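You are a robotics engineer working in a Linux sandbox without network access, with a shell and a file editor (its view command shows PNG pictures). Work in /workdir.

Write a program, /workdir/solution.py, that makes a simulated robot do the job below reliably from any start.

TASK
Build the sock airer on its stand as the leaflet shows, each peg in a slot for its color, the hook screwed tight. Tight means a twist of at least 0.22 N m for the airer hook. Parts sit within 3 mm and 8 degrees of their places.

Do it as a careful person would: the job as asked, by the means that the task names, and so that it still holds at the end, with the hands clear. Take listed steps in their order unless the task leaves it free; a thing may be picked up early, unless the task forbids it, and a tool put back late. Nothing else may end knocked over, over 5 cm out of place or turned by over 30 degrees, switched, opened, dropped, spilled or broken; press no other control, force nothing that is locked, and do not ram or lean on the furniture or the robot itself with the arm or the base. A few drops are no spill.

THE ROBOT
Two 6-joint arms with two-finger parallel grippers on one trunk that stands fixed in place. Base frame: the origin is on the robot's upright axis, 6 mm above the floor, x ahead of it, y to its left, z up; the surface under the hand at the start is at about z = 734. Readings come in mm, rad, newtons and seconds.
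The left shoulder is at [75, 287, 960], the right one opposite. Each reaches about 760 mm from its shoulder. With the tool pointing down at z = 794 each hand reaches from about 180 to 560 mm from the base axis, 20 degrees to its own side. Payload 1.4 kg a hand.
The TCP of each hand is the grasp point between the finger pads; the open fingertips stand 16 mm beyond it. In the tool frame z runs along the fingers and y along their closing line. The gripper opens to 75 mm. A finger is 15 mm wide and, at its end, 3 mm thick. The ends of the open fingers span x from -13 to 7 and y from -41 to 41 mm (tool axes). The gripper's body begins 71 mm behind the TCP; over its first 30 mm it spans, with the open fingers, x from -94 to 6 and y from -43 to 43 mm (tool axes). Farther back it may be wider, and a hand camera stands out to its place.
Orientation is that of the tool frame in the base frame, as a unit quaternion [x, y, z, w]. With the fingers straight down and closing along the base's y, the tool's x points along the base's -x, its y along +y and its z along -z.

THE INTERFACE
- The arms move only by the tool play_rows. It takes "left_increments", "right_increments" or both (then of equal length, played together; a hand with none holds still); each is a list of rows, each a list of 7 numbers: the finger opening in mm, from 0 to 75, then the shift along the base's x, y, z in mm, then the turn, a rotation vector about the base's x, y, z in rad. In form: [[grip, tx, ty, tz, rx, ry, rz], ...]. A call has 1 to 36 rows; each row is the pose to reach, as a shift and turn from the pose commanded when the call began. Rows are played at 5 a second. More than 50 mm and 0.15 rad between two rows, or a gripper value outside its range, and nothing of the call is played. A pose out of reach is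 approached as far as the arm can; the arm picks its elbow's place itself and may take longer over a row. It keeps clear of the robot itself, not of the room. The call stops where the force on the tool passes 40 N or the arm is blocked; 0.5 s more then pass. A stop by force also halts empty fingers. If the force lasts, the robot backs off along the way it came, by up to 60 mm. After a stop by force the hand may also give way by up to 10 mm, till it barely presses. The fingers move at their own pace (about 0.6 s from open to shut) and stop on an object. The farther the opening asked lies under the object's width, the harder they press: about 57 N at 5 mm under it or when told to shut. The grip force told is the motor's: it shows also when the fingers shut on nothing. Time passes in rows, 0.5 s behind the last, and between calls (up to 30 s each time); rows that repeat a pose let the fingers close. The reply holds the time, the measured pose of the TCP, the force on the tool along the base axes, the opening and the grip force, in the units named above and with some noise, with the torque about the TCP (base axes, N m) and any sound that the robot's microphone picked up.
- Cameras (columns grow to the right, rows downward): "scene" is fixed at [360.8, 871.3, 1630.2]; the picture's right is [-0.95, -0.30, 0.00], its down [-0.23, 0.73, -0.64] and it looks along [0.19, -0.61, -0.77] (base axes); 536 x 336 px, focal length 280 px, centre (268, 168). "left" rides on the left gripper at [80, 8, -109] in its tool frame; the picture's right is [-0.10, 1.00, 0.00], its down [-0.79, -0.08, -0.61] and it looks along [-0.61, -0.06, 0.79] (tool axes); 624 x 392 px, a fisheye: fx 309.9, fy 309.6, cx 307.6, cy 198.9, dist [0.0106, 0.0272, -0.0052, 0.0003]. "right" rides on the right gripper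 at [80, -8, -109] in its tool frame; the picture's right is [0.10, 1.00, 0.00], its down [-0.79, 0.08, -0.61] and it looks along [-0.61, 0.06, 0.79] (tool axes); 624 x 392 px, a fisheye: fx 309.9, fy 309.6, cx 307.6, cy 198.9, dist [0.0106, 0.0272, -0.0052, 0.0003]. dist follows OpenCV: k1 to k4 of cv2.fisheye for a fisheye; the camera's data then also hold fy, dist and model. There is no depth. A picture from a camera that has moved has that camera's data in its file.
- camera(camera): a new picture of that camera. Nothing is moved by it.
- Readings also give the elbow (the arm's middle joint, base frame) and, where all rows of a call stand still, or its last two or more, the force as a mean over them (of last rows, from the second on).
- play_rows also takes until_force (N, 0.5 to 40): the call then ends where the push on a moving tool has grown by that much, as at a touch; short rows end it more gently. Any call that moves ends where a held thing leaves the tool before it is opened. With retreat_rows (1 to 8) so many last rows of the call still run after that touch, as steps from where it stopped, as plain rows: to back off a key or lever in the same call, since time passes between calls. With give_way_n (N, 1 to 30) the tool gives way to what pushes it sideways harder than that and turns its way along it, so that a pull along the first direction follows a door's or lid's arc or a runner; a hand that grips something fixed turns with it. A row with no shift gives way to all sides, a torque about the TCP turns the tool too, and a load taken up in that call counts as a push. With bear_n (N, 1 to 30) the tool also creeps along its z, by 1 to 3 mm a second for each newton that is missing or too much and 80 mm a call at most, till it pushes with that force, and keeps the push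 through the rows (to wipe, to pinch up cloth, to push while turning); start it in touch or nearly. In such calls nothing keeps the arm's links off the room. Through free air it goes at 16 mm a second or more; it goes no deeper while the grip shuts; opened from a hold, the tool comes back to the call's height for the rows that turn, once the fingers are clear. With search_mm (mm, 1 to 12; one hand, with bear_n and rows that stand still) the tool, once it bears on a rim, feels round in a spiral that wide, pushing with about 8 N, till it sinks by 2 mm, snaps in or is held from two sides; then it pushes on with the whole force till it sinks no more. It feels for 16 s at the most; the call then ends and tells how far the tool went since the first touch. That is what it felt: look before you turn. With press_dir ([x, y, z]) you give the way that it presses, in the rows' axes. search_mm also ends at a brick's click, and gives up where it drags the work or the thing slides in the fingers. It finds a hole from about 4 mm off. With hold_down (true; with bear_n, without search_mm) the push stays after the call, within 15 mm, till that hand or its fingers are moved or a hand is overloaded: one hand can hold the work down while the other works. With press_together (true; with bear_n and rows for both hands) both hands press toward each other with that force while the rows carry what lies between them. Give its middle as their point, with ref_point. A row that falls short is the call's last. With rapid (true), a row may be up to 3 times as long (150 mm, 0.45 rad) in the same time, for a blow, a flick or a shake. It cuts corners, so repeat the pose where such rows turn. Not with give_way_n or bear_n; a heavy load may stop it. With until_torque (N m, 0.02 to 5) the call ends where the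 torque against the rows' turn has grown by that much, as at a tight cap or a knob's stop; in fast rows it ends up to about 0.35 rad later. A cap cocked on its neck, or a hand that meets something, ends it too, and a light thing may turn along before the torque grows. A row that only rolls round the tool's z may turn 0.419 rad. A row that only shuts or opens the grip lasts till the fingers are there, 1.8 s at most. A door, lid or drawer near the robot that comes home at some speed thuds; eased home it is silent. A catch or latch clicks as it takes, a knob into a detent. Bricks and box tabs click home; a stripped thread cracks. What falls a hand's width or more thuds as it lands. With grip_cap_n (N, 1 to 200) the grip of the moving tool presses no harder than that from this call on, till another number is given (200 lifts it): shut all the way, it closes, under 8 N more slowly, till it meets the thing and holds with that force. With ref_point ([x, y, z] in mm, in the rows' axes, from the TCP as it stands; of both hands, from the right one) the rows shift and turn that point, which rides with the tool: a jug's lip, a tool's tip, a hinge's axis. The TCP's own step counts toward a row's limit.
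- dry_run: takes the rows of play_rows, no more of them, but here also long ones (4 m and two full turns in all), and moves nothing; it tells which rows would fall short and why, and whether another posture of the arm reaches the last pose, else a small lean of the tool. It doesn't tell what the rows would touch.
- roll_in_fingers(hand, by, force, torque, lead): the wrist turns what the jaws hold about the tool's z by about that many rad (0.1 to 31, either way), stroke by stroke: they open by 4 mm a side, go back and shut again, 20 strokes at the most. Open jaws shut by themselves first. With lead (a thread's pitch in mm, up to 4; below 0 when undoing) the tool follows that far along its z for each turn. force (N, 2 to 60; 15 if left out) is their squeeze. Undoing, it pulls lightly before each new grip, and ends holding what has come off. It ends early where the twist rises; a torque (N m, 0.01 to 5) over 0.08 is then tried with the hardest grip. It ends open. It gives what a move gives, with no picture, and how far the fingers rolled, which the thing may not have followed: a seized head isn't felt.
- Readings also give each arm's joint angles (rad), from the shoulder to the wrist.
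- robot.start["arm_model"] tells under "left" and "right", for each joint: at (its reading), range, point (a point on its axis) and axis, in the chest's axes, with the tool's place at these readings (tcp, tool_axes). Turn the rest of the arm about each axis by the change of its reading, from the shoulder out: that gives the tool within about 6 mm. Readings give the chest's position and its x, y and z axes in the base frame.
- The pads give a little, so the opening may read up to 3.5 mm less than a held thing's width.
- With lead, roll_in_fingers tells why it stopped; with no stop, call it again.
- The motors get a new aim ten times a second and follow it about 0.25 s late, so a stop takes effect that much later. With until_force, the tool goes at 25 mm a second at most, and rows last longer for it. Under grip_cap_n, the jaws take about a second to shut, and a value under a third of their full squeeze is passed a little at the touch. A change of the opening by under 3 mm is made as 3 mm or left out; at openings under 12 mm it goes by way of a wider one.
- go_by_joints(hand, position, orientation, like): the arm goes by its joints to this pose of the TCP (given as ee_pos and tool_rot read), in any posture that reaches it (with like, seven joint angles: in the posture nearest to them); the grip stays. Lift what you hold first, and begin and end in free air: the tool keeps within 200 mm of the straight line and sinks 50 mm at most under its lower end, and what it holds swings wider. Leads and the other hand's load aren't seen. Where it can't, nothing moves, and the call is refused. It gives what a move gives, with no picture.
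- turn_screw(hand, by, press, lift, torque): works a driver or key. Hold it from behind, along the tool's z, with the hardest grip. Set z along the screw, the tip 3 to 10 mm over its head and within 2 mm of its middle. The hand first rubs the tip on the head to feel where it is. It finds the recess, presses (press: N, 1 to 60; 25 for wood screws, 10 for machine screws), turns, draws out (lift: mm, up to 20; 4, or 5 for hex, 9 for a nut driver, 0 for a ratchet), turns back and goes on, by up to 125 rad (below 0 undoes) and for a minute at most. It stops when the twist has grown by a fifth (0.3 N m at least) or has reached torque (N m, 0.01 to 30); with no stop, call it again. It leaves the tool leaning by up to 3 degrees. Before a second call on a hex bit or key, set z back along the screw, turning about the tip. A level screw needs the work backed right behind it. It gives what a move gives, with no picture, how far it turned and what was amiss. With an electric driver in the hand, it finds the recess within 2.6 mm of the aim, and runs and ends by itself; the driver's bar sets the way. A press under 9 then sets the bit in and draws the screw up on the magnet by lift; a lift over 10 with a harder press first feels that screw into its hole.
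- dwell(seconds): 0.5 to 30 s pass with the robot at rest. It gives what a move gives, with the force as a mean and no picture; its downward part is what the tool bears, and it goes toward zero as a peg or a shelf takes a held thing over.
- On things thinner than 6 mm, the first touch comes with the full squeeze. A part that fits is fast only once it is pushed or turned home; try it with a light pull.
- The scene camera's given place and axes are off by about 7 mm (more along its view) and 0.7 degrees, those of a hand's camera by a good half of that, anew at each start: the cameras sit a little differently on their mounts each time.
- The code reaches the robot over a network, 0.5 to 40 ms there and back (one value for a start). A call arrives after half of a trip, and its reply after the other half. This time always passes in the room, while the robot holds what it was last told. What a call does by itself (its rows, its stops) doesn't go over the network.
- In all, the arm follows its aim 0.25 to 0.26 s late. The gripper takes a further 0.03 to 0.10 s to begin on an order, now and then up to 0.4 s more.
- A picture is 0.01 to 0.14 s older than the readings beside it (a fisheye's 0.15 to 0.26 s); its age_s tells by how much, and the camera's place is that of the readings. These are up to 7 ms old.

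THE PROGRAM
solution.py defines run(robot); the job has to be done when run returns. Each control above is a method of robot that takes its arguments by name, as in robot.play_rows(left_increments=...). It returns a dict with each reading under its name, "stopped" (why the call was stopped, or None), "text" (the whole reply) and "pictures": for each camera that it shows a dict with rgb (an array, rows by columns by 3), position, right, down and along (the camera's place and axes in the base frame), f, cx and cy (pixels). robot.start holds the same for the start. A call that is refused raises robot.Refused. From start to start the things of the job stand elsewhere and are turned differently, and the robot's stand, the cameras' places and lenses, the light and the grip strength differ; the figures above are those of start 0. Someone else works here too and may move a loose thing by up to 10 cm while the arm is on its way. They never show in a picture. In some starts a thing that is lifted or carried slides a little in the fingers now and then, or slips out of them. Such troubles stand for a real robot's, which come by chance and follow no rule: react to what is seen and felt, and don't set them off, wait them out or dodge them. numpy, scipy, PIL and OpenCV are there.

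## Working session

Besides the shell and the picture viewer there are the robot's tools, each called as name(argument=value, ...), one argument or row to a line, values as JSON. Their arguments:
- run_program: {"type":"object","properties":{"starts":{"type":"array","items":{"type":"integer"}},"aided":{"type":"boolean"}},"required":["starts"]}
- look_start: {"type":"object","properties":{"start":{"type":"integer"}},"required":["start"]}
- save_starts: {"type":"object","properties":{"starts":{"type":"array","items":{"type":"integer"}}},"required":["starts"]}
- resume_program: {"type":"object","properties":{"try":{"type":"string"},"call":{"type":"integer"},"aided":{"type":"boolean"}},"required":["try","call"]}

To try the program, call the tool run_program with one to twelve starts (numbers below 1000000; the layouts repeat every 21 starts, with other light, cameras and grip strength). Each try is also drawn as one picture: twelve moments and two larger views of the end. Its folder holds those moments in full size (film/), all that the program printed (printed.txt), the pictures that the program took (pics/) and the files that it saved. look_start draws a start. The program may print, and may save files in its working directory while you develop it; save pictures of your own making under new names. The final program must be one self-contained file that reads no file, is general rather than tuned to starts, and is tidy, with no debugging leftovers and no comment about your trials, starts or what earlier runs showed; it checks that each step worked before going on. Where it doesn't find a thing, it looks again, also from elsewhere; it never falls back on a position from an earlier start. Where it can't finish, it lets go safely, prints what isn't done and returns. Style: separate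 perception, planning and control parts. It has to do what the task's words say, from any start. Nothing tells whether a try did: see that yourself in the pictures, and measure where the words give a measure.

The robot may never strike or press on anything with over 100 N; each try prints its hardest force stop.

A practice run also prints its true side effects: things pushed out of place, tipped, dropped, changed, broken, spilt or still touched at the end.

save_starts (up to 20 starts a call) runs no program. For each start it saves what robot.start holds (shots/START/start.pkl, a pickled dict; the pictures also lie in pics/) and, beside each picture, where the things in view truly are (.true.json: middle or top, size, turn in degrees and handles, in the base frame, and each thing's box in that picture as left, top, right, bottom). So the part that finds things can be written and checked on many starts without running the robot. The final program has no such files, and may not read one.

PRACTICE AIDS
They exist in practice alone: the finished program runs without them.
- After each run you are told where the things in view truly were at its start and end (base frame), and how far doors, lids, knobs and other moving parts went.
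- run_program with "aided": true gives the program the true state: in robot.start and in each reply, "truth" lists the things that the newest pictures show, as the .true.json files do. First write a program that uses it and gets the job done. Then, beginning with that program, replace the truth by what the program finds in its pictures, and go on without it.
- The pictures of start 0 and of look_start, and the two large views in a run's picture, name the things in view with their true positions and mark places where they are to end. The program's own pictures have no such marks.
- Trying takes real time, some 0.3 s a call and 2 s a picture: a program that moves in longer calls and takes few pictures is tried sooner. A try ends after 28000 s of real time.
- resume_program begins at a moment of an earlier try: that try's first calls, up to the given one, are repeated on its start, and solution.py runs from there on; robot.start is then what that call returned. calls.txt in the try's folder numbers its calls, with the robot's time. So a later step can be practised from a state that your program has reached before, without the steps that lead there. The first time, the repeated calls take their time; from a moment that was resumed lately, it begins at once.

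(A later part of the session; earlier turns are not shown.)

```bash
cd /workdir && cat src/k_scout.py
```

```text
# =============================================================================
# The scout: moves the cameras about and keeps the model of the world up to date.
# =============================================================================

TABLE_GUESS = 734.0
UNSEEN_HEIGHT = 115.0
WORK_RADIUS = 800.0
ON_TABLE = sigmas(4, 4, 0.15, 0.2, 0.05, 1.5)
ROLLED_ABOUT = sigmas(2, 2, 2, 3, 5, 8)
IN_SLOT = sigmas(0.6, 0.6, 0.15, 0.8, 0.8, 1.5)
SEATED = sigmas(0.5, 0.5, 1.0, 1.0, 1.0, 1.5)
PROUD = sigmas(2, 1.5, 3, 4, 6, 4)
ANYHOW = sigmas(5, 5, 5, 12, 6, 6)
RINGS_OF_VIEWS = (({'left': (-45, -15, 15, 45, 75, 105), 'right': (35, 5, -25, -55)}, 330, 1040, 10),
                  ({'left': (90, 65, 40, 15, -10, -35), 'right': (25, 0, -25, -50)}, 500, 1010, 28))


class Scout:
    def __init__(self, robot):
        self.robot = robot
        self.world = world = World(robot.start, TABLE_GUESS)
        self.hands = {world.arms[side]: Hand(robot, world, side) for side in HANDS}
        self.rack, self.stand = world.declare('rack', RACK), world.declare('stand', STAND)
        self.spine, self.cover, self.hook = (world.declare(*what) for what in (('spine', SPINE), ('cover strip', COVER), ('hook', HOOK)))
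        self.bars = [world.declare('cross bar', BAR) for _ in range(3)]
        self.pegs = [world.declare('peg', PEGS[colour]) for _, colour in RACK_SLOTS]
        self.strips = [self.cover, self.spine, *self.bars]
        self.parked = set()
        self.top = self.table_top = None

    # ----- what is where

    def knows(self, body):
        return body in self.world.bodies

    def slots(self):
        """Every slot that can take a peg now: its parent, its pose there, and the colour that belongs in it."""
        slots = [(self.rack, pose(slot), None) for slot, _ in RACK_SLOTS]
        for side in (-1, 1) if self.hook.parent is self.spine else ():
            slots += [(bar, pose((side * x, 0, BAR_HEIGHT)), colour) for bar in self.bars for x, colour in ((INNER_SLOT, YELLOW), (OUTER_SLOT, BLUE))]
            slots.append((self.spine, pose((side * END_SLOT, 0, SPINE_HEIGHT)), RED))
        return slots

    def peg_in(self, parent, slot):
        return next((peg for peg in filter(self.knows, self.pegs) if peg.parent is parent and norm((peg.local - slot)[:2, 3]) < 22), None)

    def slot_of(self, peg):
        return min((slot for parent, slot, _ in self.slots() if parent is peg.parent), key=lambda slot: norm((peg.local - slot)[:2, 3]))

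    def pride(self, peg):
        """How far a peg stands proud of its slot."""
        return (peg.local - self.slot_of(peg))[2, 3]

    @staticmethod
    def places_in(parent, slot):
        """Candidates for a peg in a slot, right down or standing proud."""
        return [(0, parent, slot, SEATED)] + [(-0.1, parent, shifted(slot, Z * height), PROUD) for height in range(7, 55, 7)]

    def bench(self):
        """The stand's pose, turned so that its y points away from the robot."""
        t = self.world.pose_of(self.stand)
        return t if t[:2, 1] @ t[:2, 3] > 0 else t @ flat_pose((0, 0, 0), math.pi)

    # ----- getting about

    def easel(self):
        """A box for the leaflet, which leans back behind the stand and behind whatever lies there."""
        bench, foot = self.bench(), 175.0
        for shape, t, scale in (self.world.solid(body) for body in self.world.bodies if body.parent is None):
            points = apply(inv(bench) @ t, shape_balls(shape, scale)[:, :3])
            foot = max(foot, points[np.abs(points[:, 0]) < 330, 1].max(initial=0) + 25)
        return bench @ pose((0, foot, 0), rot(-X * 25 * DEG)) @ pose((0, 100, 200)), np.array([300.0, 100.0, 200.0])

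    def space(self, without=(), extra=()):
        world = self.world
        solids = [world.solid(body) for body in world.bodies if body not in without and not isinstance(body.root.parent, Arm)]
        if not self.knows(self.stand):
            return Space(world.table + UNSEEN_HEIGHT, solids)
        return Space(world.table, [*solids, *extra], (TRUNK, self.easel()))

    def balls(self, hand):
        balls = gripper_balls(max(hand.gap, hand.grip), hand.arm.sign)
        if hand.held:
            balls = np.r_[balls, carried(shape_balls(hand.held.shape, self.world.scale), hand.held.local)]
        return balls

    def go(self, hand, q):
        self.make_room_for(hand)
        self.travel(hand, q)

    def travel(self, hand, q):
        way = find_way(hand.arm, hand.q, q, self.space(), self.balls(hand))
        trouble = hand.travel(way) if way else 'no free way'
        if trouble:
            raise Trouble(trouble)

    def park(self, hand):
        if hand not in self.parked:
            self.travel(hand, posture_at(hand.arm, 65 * DEG, 270, 1030, 8 * DEG))
            self.parked.add(hand)

    def make_room_for(self, hand):
        for other in self.hands.values():
            if other is not hand:
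                self.park(other)
        self.parked.discard(hand)

    def look(self, hand):
        view = hand.look()
        self.world.arrive(view)
        return view

    def observe(self, hand, *bodies, without=None):
        """Fits the model to a new picture; tells whether these bodies show as they should."""
        world, view = self.world, self.look(hand)
        before = best = world.save()
        best_share, supports = 0.35, {}
        for reaches in ((7, 3.5, 2), (16, 9, 4, 2), (36, 24, 14, 7, 3.5, 2)):
            view.support = {}
            if reaches[0] > 20:
                world.doubt(view.arm)
            world.fit(view, [body for body in world.bodies if body not in (hand.held, without)], reaches)
            share = Support.pooled(view.support.values()).share
            share += 0.1 * (all(view.support.get(body, Support()).good for body in bodies) - 1)
            if share > best_share + 0.05:
                best, best_share, supports = world.save(), share, view.support
            world.restore(before)
            if best_share > 0.72 and all(supports.get(body, Support()).good for body in bodies):
                break
        world.restore(best)
        view.support, hand.view = supports, view
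        return all(supports.get(body, Support()).good for body in bodies)

    def look_from(self, hand, q):
        self.go(hand, q)
        return self.look(hand)

    def look_at(self, hand, point, distance, roll=None):
        space, balls = self.space(), self.balls(hand)
        for q in viewpoints(hand.arm, hand.lens, point, distance, roll):
            if space.clearance(hand.arm.true_tool(q), balls) > 30:
                return self.look_from(hand, q)
        return None

    def look_around(self, point, count, distance=220):
        """Views of a point from places that lie well apart."""
        world, space, options, views = self.world, self.space(), [], []
        solids = [world.solid(body) for body in world.bodies]
        for hand in self.hands.values():
            postures = viewpoints(hand.arm, hand.lens, point, distance)
            for q in postures[::1 + len(postures) // 200]:
                tool = hand.arm.true_tool(q)
                away = apply(tool, hand.arm.mount()[:3, 3]) - point
                if space.clearance(tool, self.balls(hand)) > 35 and tool[2, 3] > world.table + UNSEEN_HEIGHT:
                    hidden = (cast(solids, point + away, unit(ring(20, 0, 5) - away))[0] < norm(away) - 30).mean()
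                    options.append((norm(away) / distance + 2 * hidden, hand, q, unit(away)))
        chosen = []
        for _ in range(min(count, len(options))):
            chosen.append(min(options, key=lambda one: one[0] + 5 * sum(max(0, 0.75 - norm(one[3] - other[3])) for other in chosen)))
        for _, hand, q, _ in sorted(chosen, key=lambda one: one[1] in self.parked):
            hand.grip = hand.grip if hand.held else FULL_GAP
            self.go(hand, q)
            self.observe(hand)
            views.append(hand.view)
        return views

    # ----- the first look round

    def sight_rack(self, view):
        world = self.world
        found = find_rack(view.picture, world.camera(view), world.table)
        if found:
            place, caps, pixels = found
            if not self.knows(self.rack):
                world.attach(self.rack, None, place, sigmas(40, 40, 0.15, 0.05, 0.05, 10))
                for peg, (slot, _) in zip(self.pegs, RACK_SLOTS):
                    world.attach(peg, self.rack, pose(slot), IN_SLOT)
            world.fit_points(view, self.rack, caps, pixels, 2.0)
            world.fit(view)

    def calibrate(self):
        """Learns each arm's errors from its own fingers and from the rack, seen in several postures."""
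        world, hands = self.world, list(self.hands.values())[::-1]
        views = [self.look(hand) for hand in hands]
        for view in views:
            world.fit_fingers(view)
        for view in views:
            if not self.knows(self.rack):
                self.sight_rack(view)
        for azimuth, hand in itertools.product((-15, -45, 15, 45), hands):
            if not self.knows(self.rack):
                self.sight_rack(self.look_from(hand, posture_at(hand.arm, azimuth * DEG, 320, 1030, 15 * DEG)))
        if not self.knows(self.rack):
            raise Trouble('the peg rack is not in sight')
        for hand in hands:
            for roll, distance in ((0, 330), (-80, 250), (-35, 360), (35, 240), (80, 310)):
                view = self.look_at(hand, apply(world.pose_of(self.rack), Z * RACK_SIZE[2]), distance, roll * DEG)
                if view:
                    self.sight_rack(view)
                    views.append(view)
        return views

    def sweep(self, azimuths, radius, height, pitch):
        views = []
        for hand in self.hands.values():
            for azimuth in azimuths[hand.side]:
                views.append(self.look_from(hand, posture_at(hand.arm, azimuth * DEG, radius, height, pitch * DEG)))
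                self.world.fit(views[-1])
        return views

    def survey(self):
        world, loose = self.world, [*self.strips, self.hook]
        views = self.calibrate()
        for ring_of_views in RINGS_OF_VIEWS:
            views += self.sweep(*ring_of_views)
            self.search([self.stand], views)
            if self.knows(self.stand):
                self.search(loose, views)
                world.start_over()
                for view in views[:2]:
                    world.fit_fingers(view)
                for view in views:
                    world.arrive(view)
                    world.fit(view)
                self.search(loose, views)
                if all(map(self.knows, loose)):
                    break
        if not self.knows(self.stand):
            raise Trouble('the stand is not in sight')
        world.anchor(self.stand)
        self.map_table(views, loose)
        for hand in self.hands.values():
            self.polish(hand)

    def polish(self, hand):
        """Looks at the stand from the postures in which the arm's model is least sure."""
        world, arm = self.world, hand.arm
        options = viewpoints(arm, hand.lens, apply(world.pose_of(self.stand), Z * POST_TOP / 2), 170, least_elbow=0.45)
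        options = options[np.linspace(0, len(options) - 1, min(len(options), 150)).astype(int)]
        options = options[self.space().clearance(arm.true_tool(options), self.balls(hand)) > 45]
        for _ in range(min(len(options), 3)):
            note('unsure', max(world.uncertainty(arm, q) for q in options))
            self.go(hand, max(options, key=lambda q: world.uncertainty(arm, q)))
            self.observe(hand)

    def map_table(self, views, loose):
        """Finds the part of the table that things can be put on: it looks bare and lies about the kit."""
        world, bench = self.world, self.bench()
        self.top = TopView([Sight.of(world, view, loose) for view in views], world.table + 5)
        for body in filter(self.knows, loose):
            self.top.cover_up(*world.solid(body))
        kit = np.vstack([apply(t, shape_balls(shape, scale)[:, :3]) for shape, t, scale in map(world.solid, world.bodies)])
        kit = apply(inv(bench), kit)
        about = self.top.region(apply(bench, corners(kit.min(0) - (200, 60, 0), np.maximum(kit.max(0) + (200, 15, 0), 130))))
        _, patches = cv2.connectedComponents((about & (cv2.blur(self.top.maps[None], (3, 3)) > 0.45)).astype(np.uint8))
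        self.table_top = patches == np.bincount(patches[patches > 0]).argmax()

    # ----- finding what has no place

    def best_views(self, body, views, count=3):
        world = self.world
        solid, solids = world.solid(body), [world.solid(other) for other in world.bodies]

        def worth(view):
            camera = world.camera(view)
            away = camera[:3, 3] - solid[1][:3, 3]
            return len(view.picture.predict_edges(camera, solid, solids).point) * away[2] / norm(away) ** 2

        return sorted(views, key=worth)[::-1][:count]

    def try_place(self, body, parent, local, sigma, views):
        """Puts a body at a supposed place and tells how well the pictures bear that out."""
        world = self.world
        world.attach(body, parent, local, sigma)
        supports = []
        for view in self.best_views(body, views):
            world.arrive(view)
            world.fit(view, [body])
            supports.append(view.support.pop(body, Support()))
        return Support.pooled(supports)

    def adopt_best(self, body, candidates, views, enough=np.inf):
        """Of (score, parent, pose, sigma) candidates, keeps the best that the pictures bear out."""
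        world = self.world
        before = best = world.save()
        best_score = -np.inf
        for score, *place in candidates:
            support = self.try_place(body, *place, views)
            if support.good and score + support.share > best_score:
                best_score, best = score + support.share, world.save()
            world.restore(before)
            if best_score >= enough:
                break
        world.restore(best)
        return best is not before

    def search(self, bodies, views):
        world, top = self.world, None
        bodies = [body for body in bodies if not self.knows(body)]
        sights = [Sight.of(world, view) for view in views] if bodies else []
        for body in bodies:
            if body is self.hook:
                for spot, witnesses in spots_of(sights, world.table + 14, GREEN, (15, 40)):
                    if norm(spot - self.bench()[:3, 3]) < WORK_RADIUS and self.adopt_best(body, (
                            (score, None, place, ROLLED_ABOUT) for score, place in hook_poses(spot, witnesses, world.table, world.scale)), views):
                        break
            else:
                top = top or TopView(sights, world.table + 8)
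                places = top.matches(body.shape.material[0], *(world.scale * (body.shape.high - body.shape.low)[:2]))
                if self.adopt_best(body, ((0, None, place, ON_TABLE) for place in places), views, enough=0):
                    top.cover_up(*world.solid(body))

    def find(self, body):
        """Looks for a body that has no place: first where it was last, then all over the table."""
        if self.knows(body):
            return
        views = [] if body.last_place is None else self.look_around(np.r_[body.last_place[:2], self.world.table], 3, 300)
        for ring_of_views in (None, *RINGS_OF_VIEWS):
            views += self.sweep(*ring_of_views) if ring_of_views else []
            self.search([body], views)
            if self.knows(body):
                return
        raise Stuck(f'the {body.name} is not to be found')
```

```bash
cd /workdir && cat src/d_pictures.py src/e_world.py
```

```text
# =============================================================================
# Perception 1: pictures, and the edges in them that a model of the scene predicts.
# =============================================================================

# Colours of top faces against a white table, by material.
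COLOURS = np.array([(1.0, 1.0, 1.0), (0.98, 0.84, 0.52), (0.56, 0.37, 0.24), (0.40, 0.41, 0.47), (0.7, 0.7, 0.7),
                    (1.0, 0.88, 0.33), (0.26, 0.45, 0.80), (0.76, 0.22, 0.18), (0.36, 0.68, 0.43)])
GAMMA = 1.7
SIDE_SHADE = 0.68
LIGHTNESS_WEIGHT = 0.55


def features(rgb):
    """Log lightness, yellowness and redness."""
    r, g, b = np.moveaxis(np.maximum(rgb, 0) + 0.05, -1, 0)
    return np.stack([LIGHTNESS_WEIGHT * np.log((r + g + b) / 3), np.log((r + g) / (2 * b)), np.log(r / g)], -1)


class Lens:
    def __init__(self, data):
        self.f = np.array([data['f'], data.get('fy', data['f'])])
        self.centre = np.array([data['cx'], data['cy']])
        self.k = np.array(data['dist'])
        self.size = np.array(data['rgb'].shape[1::-1])

    def bend(self, t):
        k, t2 = self.k, t * t
        return (t * (1 + t2 * (k[0] + t2 * (k[1] + t2 * (k[2] + t2 * k[3])))),
                1 + t2 * (3 * k[0] + t2 * (5 * k[1] + t2 * (7 * k[2] + 9 * t2 * k[3]))))

    def project(self, p):
        r = np.hypot(p[..., 0], p[..., 1]) + 1e-9
        return self.centre + self.f * p[..., :2] * (self.bend(np.arctan2(r, p[..., 2]))[0] / r)[..., None]

    def jacobian(self, p):
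        """Pixels per mm along the camera's axes: (n, 2, 3)."""
        return np.stack([self.project(p + 0.05 * e) - self.project(p - 0.05 * e) for e in np.eye(3)], -1) * 10

    def rays(self, uv):
        xy = (np.asarray(uv, float) - self.centre) / self.f
        r = np.linalg.norm(xy, axis=-1) + 1e-9
        t = r.copy()
        for _ in range(5):
            value, slope = self.bend(t)
            t = t - (value - r) / slope
        return np.concatenate([xy * (np.sin(t) / r)[..., None], np.cos(t)[..., None]], -1)


def cast(solids, origin, rays):
    """First hits of rays on (shape, pose, scale) solids: distance, material, how far the face looks up."""
    depth = np.full(len(rays), np.inf)
    material = np.full(len(rays), TABLE)
    up = np.ones(len(rays))
    for shape, t, scale in solids:
        o = (origin - t[:3, 3]) @ t[:3, :3] / scale
        d = rays @ t[:3, :3] / scale + 1e-12
        a, b = (shape.low - o) / d, (shape.high - o) / d
        near = np.flatnonzero(np.maximum(np.minimum(a, b).max(1), 0) < np.maximum(a, b).min(1))
        if not len(near):
            continue
        normals = shape.planes[..., :3]
        rate = np.einsum('skc,nc->nsk', normals, d[near]) + 1e-12
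        crossing = -(normals @ o + shape.planes[..., 3]) / rate
        entries = np.where(rate < 0, crossing, -np.inf)
        enter = entries.max(2)
        enter[(enter > np.where(rate > 0, crossing, np.inf).min(2)) | (enter < 0)] = np.inf
        rows, piece = np.arange(len(near)), enter.argmin(1)
        closer = enter[rows, piece] < depth[near]
        rows, piece, near = rows[closer], piece[closer], near[closer]
        depth[near], material[near] = enter[rows, piece], shape.material[piece]
        up[near] = np.abs(normals[piece, entries[rows, piece].argmax(1)] @ t[2, :3])
    return depth, material, up


@dataclass
class Edges:
    """Edge samples of one body in one picture. Point and tangent are in the body's frame."""
    point: np.ndarray
    tangent: np.ndarray
    pixel: np.ndarray
    normal: np.ndarray
    rounding: np.ndarray
    contrast: np.ndarray

    def pick(self, keep):
        return Edges(*(values[keep] for values in vars(self).values()))


class Picture:
    def __init__(self, data, mount, gap):
        self.lens = Lens(data)
        rgb = data['rgb'].astype(np.float32)
        self.mask_gripper(mount, gap)
        some = rgb[::4, ::4][self.free[::4, ::4]]
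        paleness = some.min(1)
        low, high = np.percentile(paleness, (65, 95))
        self.rgb = rgb / np.median(some[(paleness >= low) & (paleness <= high)], axis=0).astype(np.float32)
        self.light = self.rgb ** GAMMA
        self.features = features(cv2.GaussianBlur(self.rgb, (0, 0), 0.6)).astype(np.float32)

    def mask_gripper(self, mount, gap, margin=2):
        width, height = self.lens.size
        hidden = np.zeros((height, width), np.uint8)
        rail = self.lens.project(apply(inv(mount), np.linspace((8, -64, -59), (8, 64, -59), 12)))
        outlines = [self.lens.project(apply(inv(mount), finger_outline(side, gap))) for side in (-1, 1)]
        for outline in outlines + [np.r_[rail, [(rail[-1, 0], height), (rail[0, 0], height)]]]:
            cv2.fillPoly(hidden, [outline.round().astype(np.int32)], 1)
        v, u = np.mgrid[:height, :width]
        in_lens = np.hypot(u - self.lens.centre[0], v - self.lens.centre[1]) < 1.12 * self.lens.f[0]
        self.free = in_lens & (cv2.dilate(hidden, np.ones((2 * margin + 1,) * 2, np.uint8)) == 0)

    def is_free(self, uv):
        inside = np.all((uv > 2) & (uv < self.lens.size - 3), axis=-1)
        u, v = np.moveaxis(np.where(inside[..., None], uv, 0).round().astype(int), -1, 0)
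        return inside & self.free[v, u]

    @staticmethod
    def sample(image, uv):
        return cv2.remap(image, uv.astype(np.float32), None, cv2.INTER_LINEAR, borderMode=cv2.BORDER_REPLICATE)

    def predict_edges(self, camera, solid, solids):
        """The edges of a body that show from this camera pose, with the contrast to expect across them."""
        shape, t, scale = solid
        e = shape.edges
        to_camera = inv(camera) @ t
        p = apply(to_camera, e[:, :3] * scale)
        tangent, face_a, face_b = (e[:, k:k + 3] @ to_camera[:3, :3].T for k in (3, 6, 9))
        view = unit(p)
        front_a, front_b = -(face_a * view).sum(1), -(face_b * view).sum(1)
        is_hole, radius = e[:, 12] < 0, np.maximum(e[:, 12], 0)
        crease = (front_a > 0) & (front_b > 0)
        keep = np.where(is_hole, front_a > 0.25, np.maximum(front_a, front_b) > 0.02) & ~(crease & (radius > 0))
        keep &= (view[:, 2] > 0.3) & (np.abs((tangent * view).sum(1)) < 0.97) & self.is_free(self.lens.project(p))
        index = np.flatnonzero(keep)
        p, tangent, face_a, face_b, view, is_hole, radius = (
            v[index] for v in (p, tangent, face_a, face_b, view, is_hole, radius))
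        across = unit(np.cross(tangent, view))
        across *= np.where((across * (face_a + face_b)).sum(1) < 0, -1, 1)[:, None]
        jacobian = self.lens.jacobian(p)
        along = unit(np.einsum('nij,nj->ni', jacobian, tangent))
        normal = np.c_[-along[:, 1], along[:, 0]]
        gain = np.einsum('ni,nij,nj->n', normal, jacobian, across)
        normal *= np.sign(gain)[:, None]
        rounding = np.abs(gain) * radius * scale
        pixel = self.lens.project(p) + normal * rounding[:, None]

        distance = np.linalg.norm(p, axis=1)
        offsets = np.stack([-1.6 - 0.5 * rounding, 1.6 + 0.5 * rounding, 0 * rounding - 0.05], 1)
        rays = self.lens.rays(pixel[:, None] + offsets[..., None] * normal[:, None]).reshape(-1, 3)
        depth, material, up = (v.reshape(-1, 3) for v in cast(solids, camera[:3, 3], rays @ camera[:3, :3].T))
        colour = COLOURS[material[:, :2]] * (SIDE_SHADE + (1 - SIDE_SHADE) * up[:, :2])[..., None]
        contrast = features(colour[:, 1]) - features(colour[:, 0])
        inward = np.sign(np.einsum('ni,nij,nj->n', normal, jacobian, face_b))
        contrast[is_hole] = np.outer(inward[is_hole], (-0.4, 0, 0))
        seen = (depth[:, 2] > distance - 2.5 - 3 * radius) & (depth[:, :2].min(1) > distance - 14)
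        seen &= (material[:, :2] != STEEL).all(1) & (material[:, :2] == e[index, 13:14]).any(1)
        seen &= np.linalg.norm(contrast, axis=1) > 0.1
        return Edges(e[index, :3], e[index, 3:6], pixel, normal, rounding, contrast).pick(seen)

    def find_edges(self, edges, reach):
        """Moves each predicted edge onto the best step of the expected kind within `reach` pixels."""
        if not len(edges.point):
            return edges
        steps = np.arange(-2 * int(reach + 3.5), 2 * int(reach + 3.5) + 1) / 2
        uv = edges.pixel[:, None] + steps[:, None] * edges.normal[:, None]
        size = np.linalg.norm(edges.contrast, axis=1)
        profile = np.einsum('nkc,nc->nk', self.sample(self.features, uv), edges.contrast / size[:, None])
        rise = np.zeros_like(profile)
        rise[:, 2:-2] = (profile[:, 4:] - profile[:, :-4]) / size[:, None]
        peak = (rise >= np.roll(rise, 1, 1)) & (rise > np.roll(rise, -1, 1)) & (rise > 0.22) & (np.abs(steps) <= reach)
        score = np.where(peak & self.is_free(uv), np.minimum(rise, 0.8) * np.exp(-0.7 * (steps / reach) ** 2), 0)
        best = score.argmax(1)
        found = score.max(1) > 0
        edges, offset = edges.pick(found), steps[best[found]]
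        if not len(offset):
            return edges
        near = np.arange(-4, 5) / 2
        for _ in range(2):
            rgb = self.sample(self.light, edges.pixel[:, None] + (offset[:, None] + near)[..., None] * edges.normal[:, None])
            step = rgb[:, -2:].mean(1) - rgb[:, :2].mean(1)
            slope = np.maximum(np.einsum('nkc,nc->nk', np.diff(rgb, axis=1), step), 0) ** 2 + 1e-12
            offset = offset + slope @ (near[1:] - 0.25) / slope.sum(1)
        edges.pixel = edges.pixel + offset[:, None] * edges.normal
        return edges


# =============================================================================
# Perception 2: one Kalman filter over the arms' errors, the kit's scale and every body's pose.
# =============================================================================

PIXEL_SIGMA = 0.5
FULL_WEIGHT_EDGES = 40


def sigmas(x, y, z, roll, pitch, yaw):
    return np.array([x, y, z, roll * DEG, pitch * DEG, yaw * DEG])


@dataclass(eq=False)
class Body:
    """A thing whose pose is kept relative to its parent: the table (None), another body or an arm."""
    name: str
    shape: Shape
    block: slice
    parent: object = None
    local: np.ndarray = None
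    sigma: np.ndarray = None
    last_place: np.ndarray = None

    @property
    def root(self):
        return self.parent.root if isinstance(self.parent, Body) else self


@dataclass
class Posture:
    """What an arm reads, and the way each joint last went."""
    q: np.ndarray
    last_way: np.ndarray
    gap: float


@dataclass
class View:
    arm: Arm
    posture: Posture
    picture: Picture
    support: dict = field(default_factory=dict)


class World:
    SCALE, HEIGHT = 2 * len(ERROR_SIGMA), 2 * len(ERROR_SIGMA) + 1

    def __init__(self, start, table_guess):
        n = len(ERROR_SIGMA)
        self.arms = {side: Arm(start, side) for side in HANDS}
        self.blocks = {self.arms[side]: slice(k * n, (k + 1) * n) for k, side in enumerate(HANDS)}
        self.postures, self.last_seen_from = {}, {}
        self.bodies = []
        self.sigma = np.r_[ERROR_SIGMA, ERROR_SIGMA, 0.06, 10.0]
        self.cov = np.diag(self.sigma ** 2)
        self.set_state(np.r_[np.zeros(2 * n), 1.0, table_guess])

    def set_state(self, x):
        self.x = x
        self.scale, self.table = x[self.SCALE], x[self.HEIGHT]
        for arm, block in self.blocks.items():
            arm.errors = x[block]

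    # ----- bodies

    def declare(self, name, shape):
        """A body that has no place yet."""
        body = Body(name, shape, slice(len(self.x), len(self.x) + 6))
        self.set_state(np.r_[self.x, np.zeros(6)])
        self.cov = np.pad(self.cov, (0, 6))
        return body

    def attach(self, body, parent, local, sigma):
        """Gives a body a new place, forgetting what was known of the old one."""
        body.parent, body.local, body.sigma = parent, np.array(local), sigma
        self.cov[body.block] = 0
        self.cov[:, body.block] = 0
        self.loosen(body, sigma)
        if body not in self.bodies:
            self.bodies.append(body)

    def loosen(self, body, sigma):
        self.cov[body.block, body.block] += np.diag(sigma ** 2)

    def lose(self, body):
        if body in self.bodies:
            body.last_place = self.pose_of(body)[:3, 3]
            self.bodies.remove(body)

    def local_pose(self, body):
        d = self.x[body.block]
        return body.local @ pose(d[:3], rot(d[3:]))

    def sized(self, t):
        return pose(t[:3, 3] * self.scale, t[:3, :3])

    def tool(self, arm):
        posture = self.postures[arm]
        return arm.true_tool(posture.q, posture.last_way)

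    def pose_of(self, body):
        return self.placed(body.parent, self.local_pose(body))

    def local_to(self, parent, t):
        """A pose in the world as one relative to a parent."""
        if parent is None:
            return shifted(t, -Z * self.table)
        if isinstance(parent, Arm):
            return inv(self.tool(parent)) @ t
        t = inv(self.pose_of(parent)) @ t
        return pose(t[:3, 3] / self.scale, t[:3, :3])

    def placed(self, parent, local):
        if parent is None:
            return shifted(local, Z * self.table)
        if isinstance(parent, Arm):
            return self.tool(parent) @ local
        return self.pose_of(parent) @ self.sized(local)

    def solid(self, body):
        return body.shape, self.pose_of(body), self.scale

    def camera(self, view):
        return view.arm.true_tool(view.posture.q, view.posture.last_way) @ view.arm.mount()

    # ----- how things move with the state: rows are a twist about the world's origin, and growth

    @staticmethod
    def twist_at(point):
        return np.block([[np.eye(3), skew(point)], [np.zeros((3, 3)), np.eye(3)]])

    def arm_motion(self, arm, posture, with_mount):
        def place(errors):
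            t = arm.true_tool(posture.q, posture.last_way, errors)
            return t @ arm.mount(errors) if with_mount else t

        here = place(arm.errors)
        steps = place(arm.errors + 1e-5 * np.eye(len(ERROR_SIGMA)))
        spin = steps[:, :3, :3] @ here[:3, :3].T
        motion = np.zeros((7, len(self.x)))
        motion[:6, self.blocks[arm]] = self.twist_at(here[:3, 3]) @ np.c_[
            steps[:, :3, 3] - here[:3, 3], spin[:, 2, 1], spin[:, 0, 2], spin[:, 1, 0]].T * 1e5
        return motion

    def body_motion(self, body, tool_motions):
        t = self.pose_of(body)
        if isinstance(body.parent, Body):
            motion = self.body_motion(body.parent, tool_motions)
        else:
            motion = np.zeros((7, len(self.x)))
            if body.parent is None:
                motion[2, self.HEIGHT] = 1
            else:
                if body.parent not in tool_motions:
                    tool_motions[body.parent] = self.arm_motion(body.parent, self.postures[body.parent], False)
                motion += tool_motions[body.parent]
            motion[:3, self.SCALE], motion[6, self.SCALE] = -t[:3, 3] / self.scale, 1 / self.scale
        motion[:6, body.block] = self.twist_at(t[:3, 3]) @ np.kron(np.eye(2), t[:3, :3])
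        return motion

    def relative_motions(self, view, bodies):
        camera, tools = self.arm_motion(view.arm, view.posture, True), {}
        return {body: self.body_motion(body, tools) - camera for body in bodies}

    # ----- measuring

    def arrive(self, view):
        """What an arm's error model doesn't explain changes as the arm goes elsewhere."""
        before = self.last_seen_from.get(view.arm)
        self.last_seen_from[view.arm] = view.posture.q
        if before is not None:
            distance = norm(view.posture.q - before)
            kept = math.exp(-distance / 0.6 - min(0.08, 40 * distance))
            block = np.arange(len(self.x))[self.blocks[view.arm]][DRIFT]
            self.x[block] *= kept
            self.cov[block] *= kept
            self.cov[:, block] *= kept
            self.cov[block, block] += (1 - kept ** 2) * ERROR_SIGMA[DRIFT] ** 2

    def doubt(self, arm):
        """Allows for an error of the arm that its model doesn't foresee."""
        block = np.arange(len(self.x))[self.blocks[arm]][DRIFT]
        self.cov[block, block] += 30 * ERROR_SIGMA[DRIFT] ** 2

    def uncertainty(self, arm, q):
        """How far the tool may be from where it is thought to be in this posture."""
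        motion = self.twist_at(-arm.fk(q)[:3, 3]) @ self.arm_motion(arm, Posture(q, 0, 0), False)[:6]
        return math.sqrt(np.trace(motion[:3] @ self.cov @ motion[:3].T))

    def residuals(self, view, body, edges):
        """How far found edges lie from the model's, and how that goes with the body's motion."""
        camera, lens = self.camera(view), view.picture.lens
        points = apply(self.pose_of(body), edges.point * self.scale)
        seen = apply(inv(camera), points)
        miss = ((edges.pixel - lens.project(seen)) * edges.normal).sum(1) - edges.rounding
        gain = np.einsum('ni,nij->nj', edges.normal, lens.jacobian(seen)) @ camera[:3, :3].T
        return miss, np.c_[gain, np.cross(points, gain), (points * gain).sum(1)]

    def solve(self, view, matches, prior, spreads):
        """Moves the state to the best fit of prior and edges; returns the information in the edges."""
        motions = self.relative_motions(view, matches)
        information = np.zeros_like(self.cov)
        for spread in spreads:
            information, pull = np.zeros_like(self.cov), np.zeros(len(self.x))
            for body, edges in matches.items():
                miss, gain = self.residuals(view, body, edges)
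                weight = 1 / (1 + (miss / (2 * spread)) ** 2) ** 2
                weight *= min(1, FULL_WEIGHT_EDGES / (weight.sum() + 1e-9)) / spread ** 2
                used = np.flatnonzero(np.any(motions[body], axis=0))
                rows = gain @ motions[body][:, used]
                information[np.ix_(used, used)] += rows.T @ (rows * weight[:, None])
                pull[used] += rows.T @ (weight * miss)
            self.move_to_best(prior, information, pull)
        return information

    def move_to_best(self, prior, information, pull):
        pull = pull + information @ (self.x - prior)
        self.set_state(prior + self.cov @ np.linalg.solve(np.eye(len(prior)) + information @ self.cov, pull))

    def commit(self, information):
        cov = np.linalg.solve(np.eye(len(self.x)) + self.cov @ information, self.cov)
        self.cov = (cov + cov.T) / 2
        for body in self.bodies:
            body.local = self.local_pose(body)
            self.x[body.block] = 0

    def fit_points(self, view, body, points, pixels, spread):
        """Fits points of a body, in its own frame, to where they show."""
        n, prior = len(points), self.x.copy()
        edges = Edges(np.tile(points, (2, 1)), np.zeros((2 * n, 3)), np.tile(pixels, (2, 1)), np.repeat(np.eye(2), n, 0),
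                      np.zeros(2 * n), np.zeros((2 * n, 3)))
        for factor in (30, 8, 2, 1):
            information = self.solve(view, {body: edges}, prior, [factor * spread])
        self.commit(information)

    def fit_fingers(self, view):
        """Finds how the camera sits on the gripper from the outline of the open fingers."""
        picture, arm, prior = view.picture, view.arm, self.x.copy()
        outlines = [finger_outline(side, view.posture.gap)[4:-11] for side in (-1, 1)]
        points = np.concatenate([(outline[1:] + outline[:-1]) / 2 for outline in outlines])
        steps = np.concatenate([side * np.diff(outline, axis=0) for side, outline in zip((-1, 1), outlines)])
        block = np.arange(len(prior))[self.blocks[arm]][MOUNT]
        picture.free = np.ones_like(picture.free)
        for reach in (20, 12, 6, 3, 2):
            mount = arm.mount()
            pixel = picture.lens.project(apply(inv(mount), points))
            along = unit(picture.lens.project(apply(inv(mount), points + 0.1 * steps)) - pixel)
            edges = picture.find_edges(Edges(points, steps, pixel, along[:, ::-1] * (1, -1), np.zeros(len(points)),
                                             np.tile((0.6, 0, 0), (len(points), 1))), reach)
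            seen = apply(inv(mount), edges.point)
            miss = ((edges.pixel - picture.lens.project(seen)) * edges.normal).sum(1)
            gain = -np.einsum('ni,nij->nj', edges.normal, picture.lens.jacobian(seen)) @ mount[:3, :3].T
            rows = np.zeros((len(miss), len(prior)))
            rows[:, block] = np.c_[gain, np.cross(edges.point - mount[:3, 3], gain)]
            weight = 0.2 / (1 + (miss / (reach / 2)) ** 2) ** 2
            information = rows.T @ (rows * weight[:, None])
            self.move_to_best(prior, information, rows.T @ (weight * miss))
        self.commit(information)
        picture.mask_gripper(arm.mount(), view.posture.gap)

    def fit(self, view, bodies=None, reaches=(7, 3.5, 2)):
        """Fits the model's edges to a picture. A body that doesn't show as expected is left out."""
        bodies = list(self.bodies if bodies is None else bodies)
        prior, picture = self.x.copy(), view.picture
        while True:
            for reach in reaches:
                camera, solids = self.camera(view), {body: self.solid(body) for body in self.bodies}
                expected = {body: picture.predict_edges(camera, solids[body], solids.values()) for body in bodies}
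                expected = {body: edges for body, edges in expected.items() if len(edges.point) >= 6}
                matches = {body: picture.find_edges(edges, reach) for body, edges in expected.items()}
                information = self.solve(view, matches, prior, [max(PIXEL_SIGMA, reach / k) for k in (2.5, 4, 7)])
            for body, edges in matches.items():
                view.support[body] = Support.of(expected[body], edges.pick(np.abs(self.residuals(view, body, edges)[0]) < 1.2))
            bodies = [body for body in matches if view.support[body].share > 0.4]
            if len(bodies) == len(matches):
                return self.commit(information)
            self.set_state(prior.copy())

    def save(self):
        return self.x.copy(), self.cov.copy(), [(body, body.parent, body.local) for body in self.bodies]

    def restore(self, saved):
        x, cov, places = saved
        self.set_state(x.copy())
        self.cov = cov.copy()
        self.bodies = [body for body, _, _ in places]
        for body, parent, local in places:
            body.parent, body.local = parent, local

    def start_over(self):
        """Keeps the estimates as starting values but forgets how sure they were."""
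        sigma = np.r_[self.sigma, np.zeros(len(self.x) - len(self.sigma))]
        for body in self.bodies:
            sigma[body.block] = body.sigma
        self.cov = np.diag(sigma ** 2)

    def anchor(self, body):
        """Pins the frame to the table and to a body that doesn't move."""
        information = np.zeros_like(self.cov)
        for k, sigma in ((self.HEIGHT, 0.01), (body.block.start, 0.01), (body.block.start + 1, 0.01), (body.block.start + 5, 1e-4)):
            information[k, k] = sigma ** -2
        self.commit(information)


@dataclass
class Support:
    """How many edges of a body should show in a picture, and what share of them does; also for its crosswise edges alone."""
    count: int = 0
    share: float = 0.0
    cross_count: int = 0
    cross_share: float = 0.0

    @staticmethod
    def of(expected, found):
        cross, cross_found = (int((np.abs(edges.tangent[:, 0]) < 0.7).sum()) for edges in (expected, found))
        return Support(len(expected.point), len(found.point) / len(expected.point), cross, cross_found / max(cross, 1))

    @staticmethod
    def pooled(supports):
        count, cross = sum(s.count for s in supports), sum(s.cross_count for s in supports)
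        return Support(count, sum(s.count * s.share for s in supports) / max(count, 1),
                       cross, sum(s.cross_count * s.cross_share for s in supports) / max(cross, 1))

    @property
    def good(self):
        return self.share > 0.55 and (self.cross_share > 0.45 or self.cross_count < 5)
```

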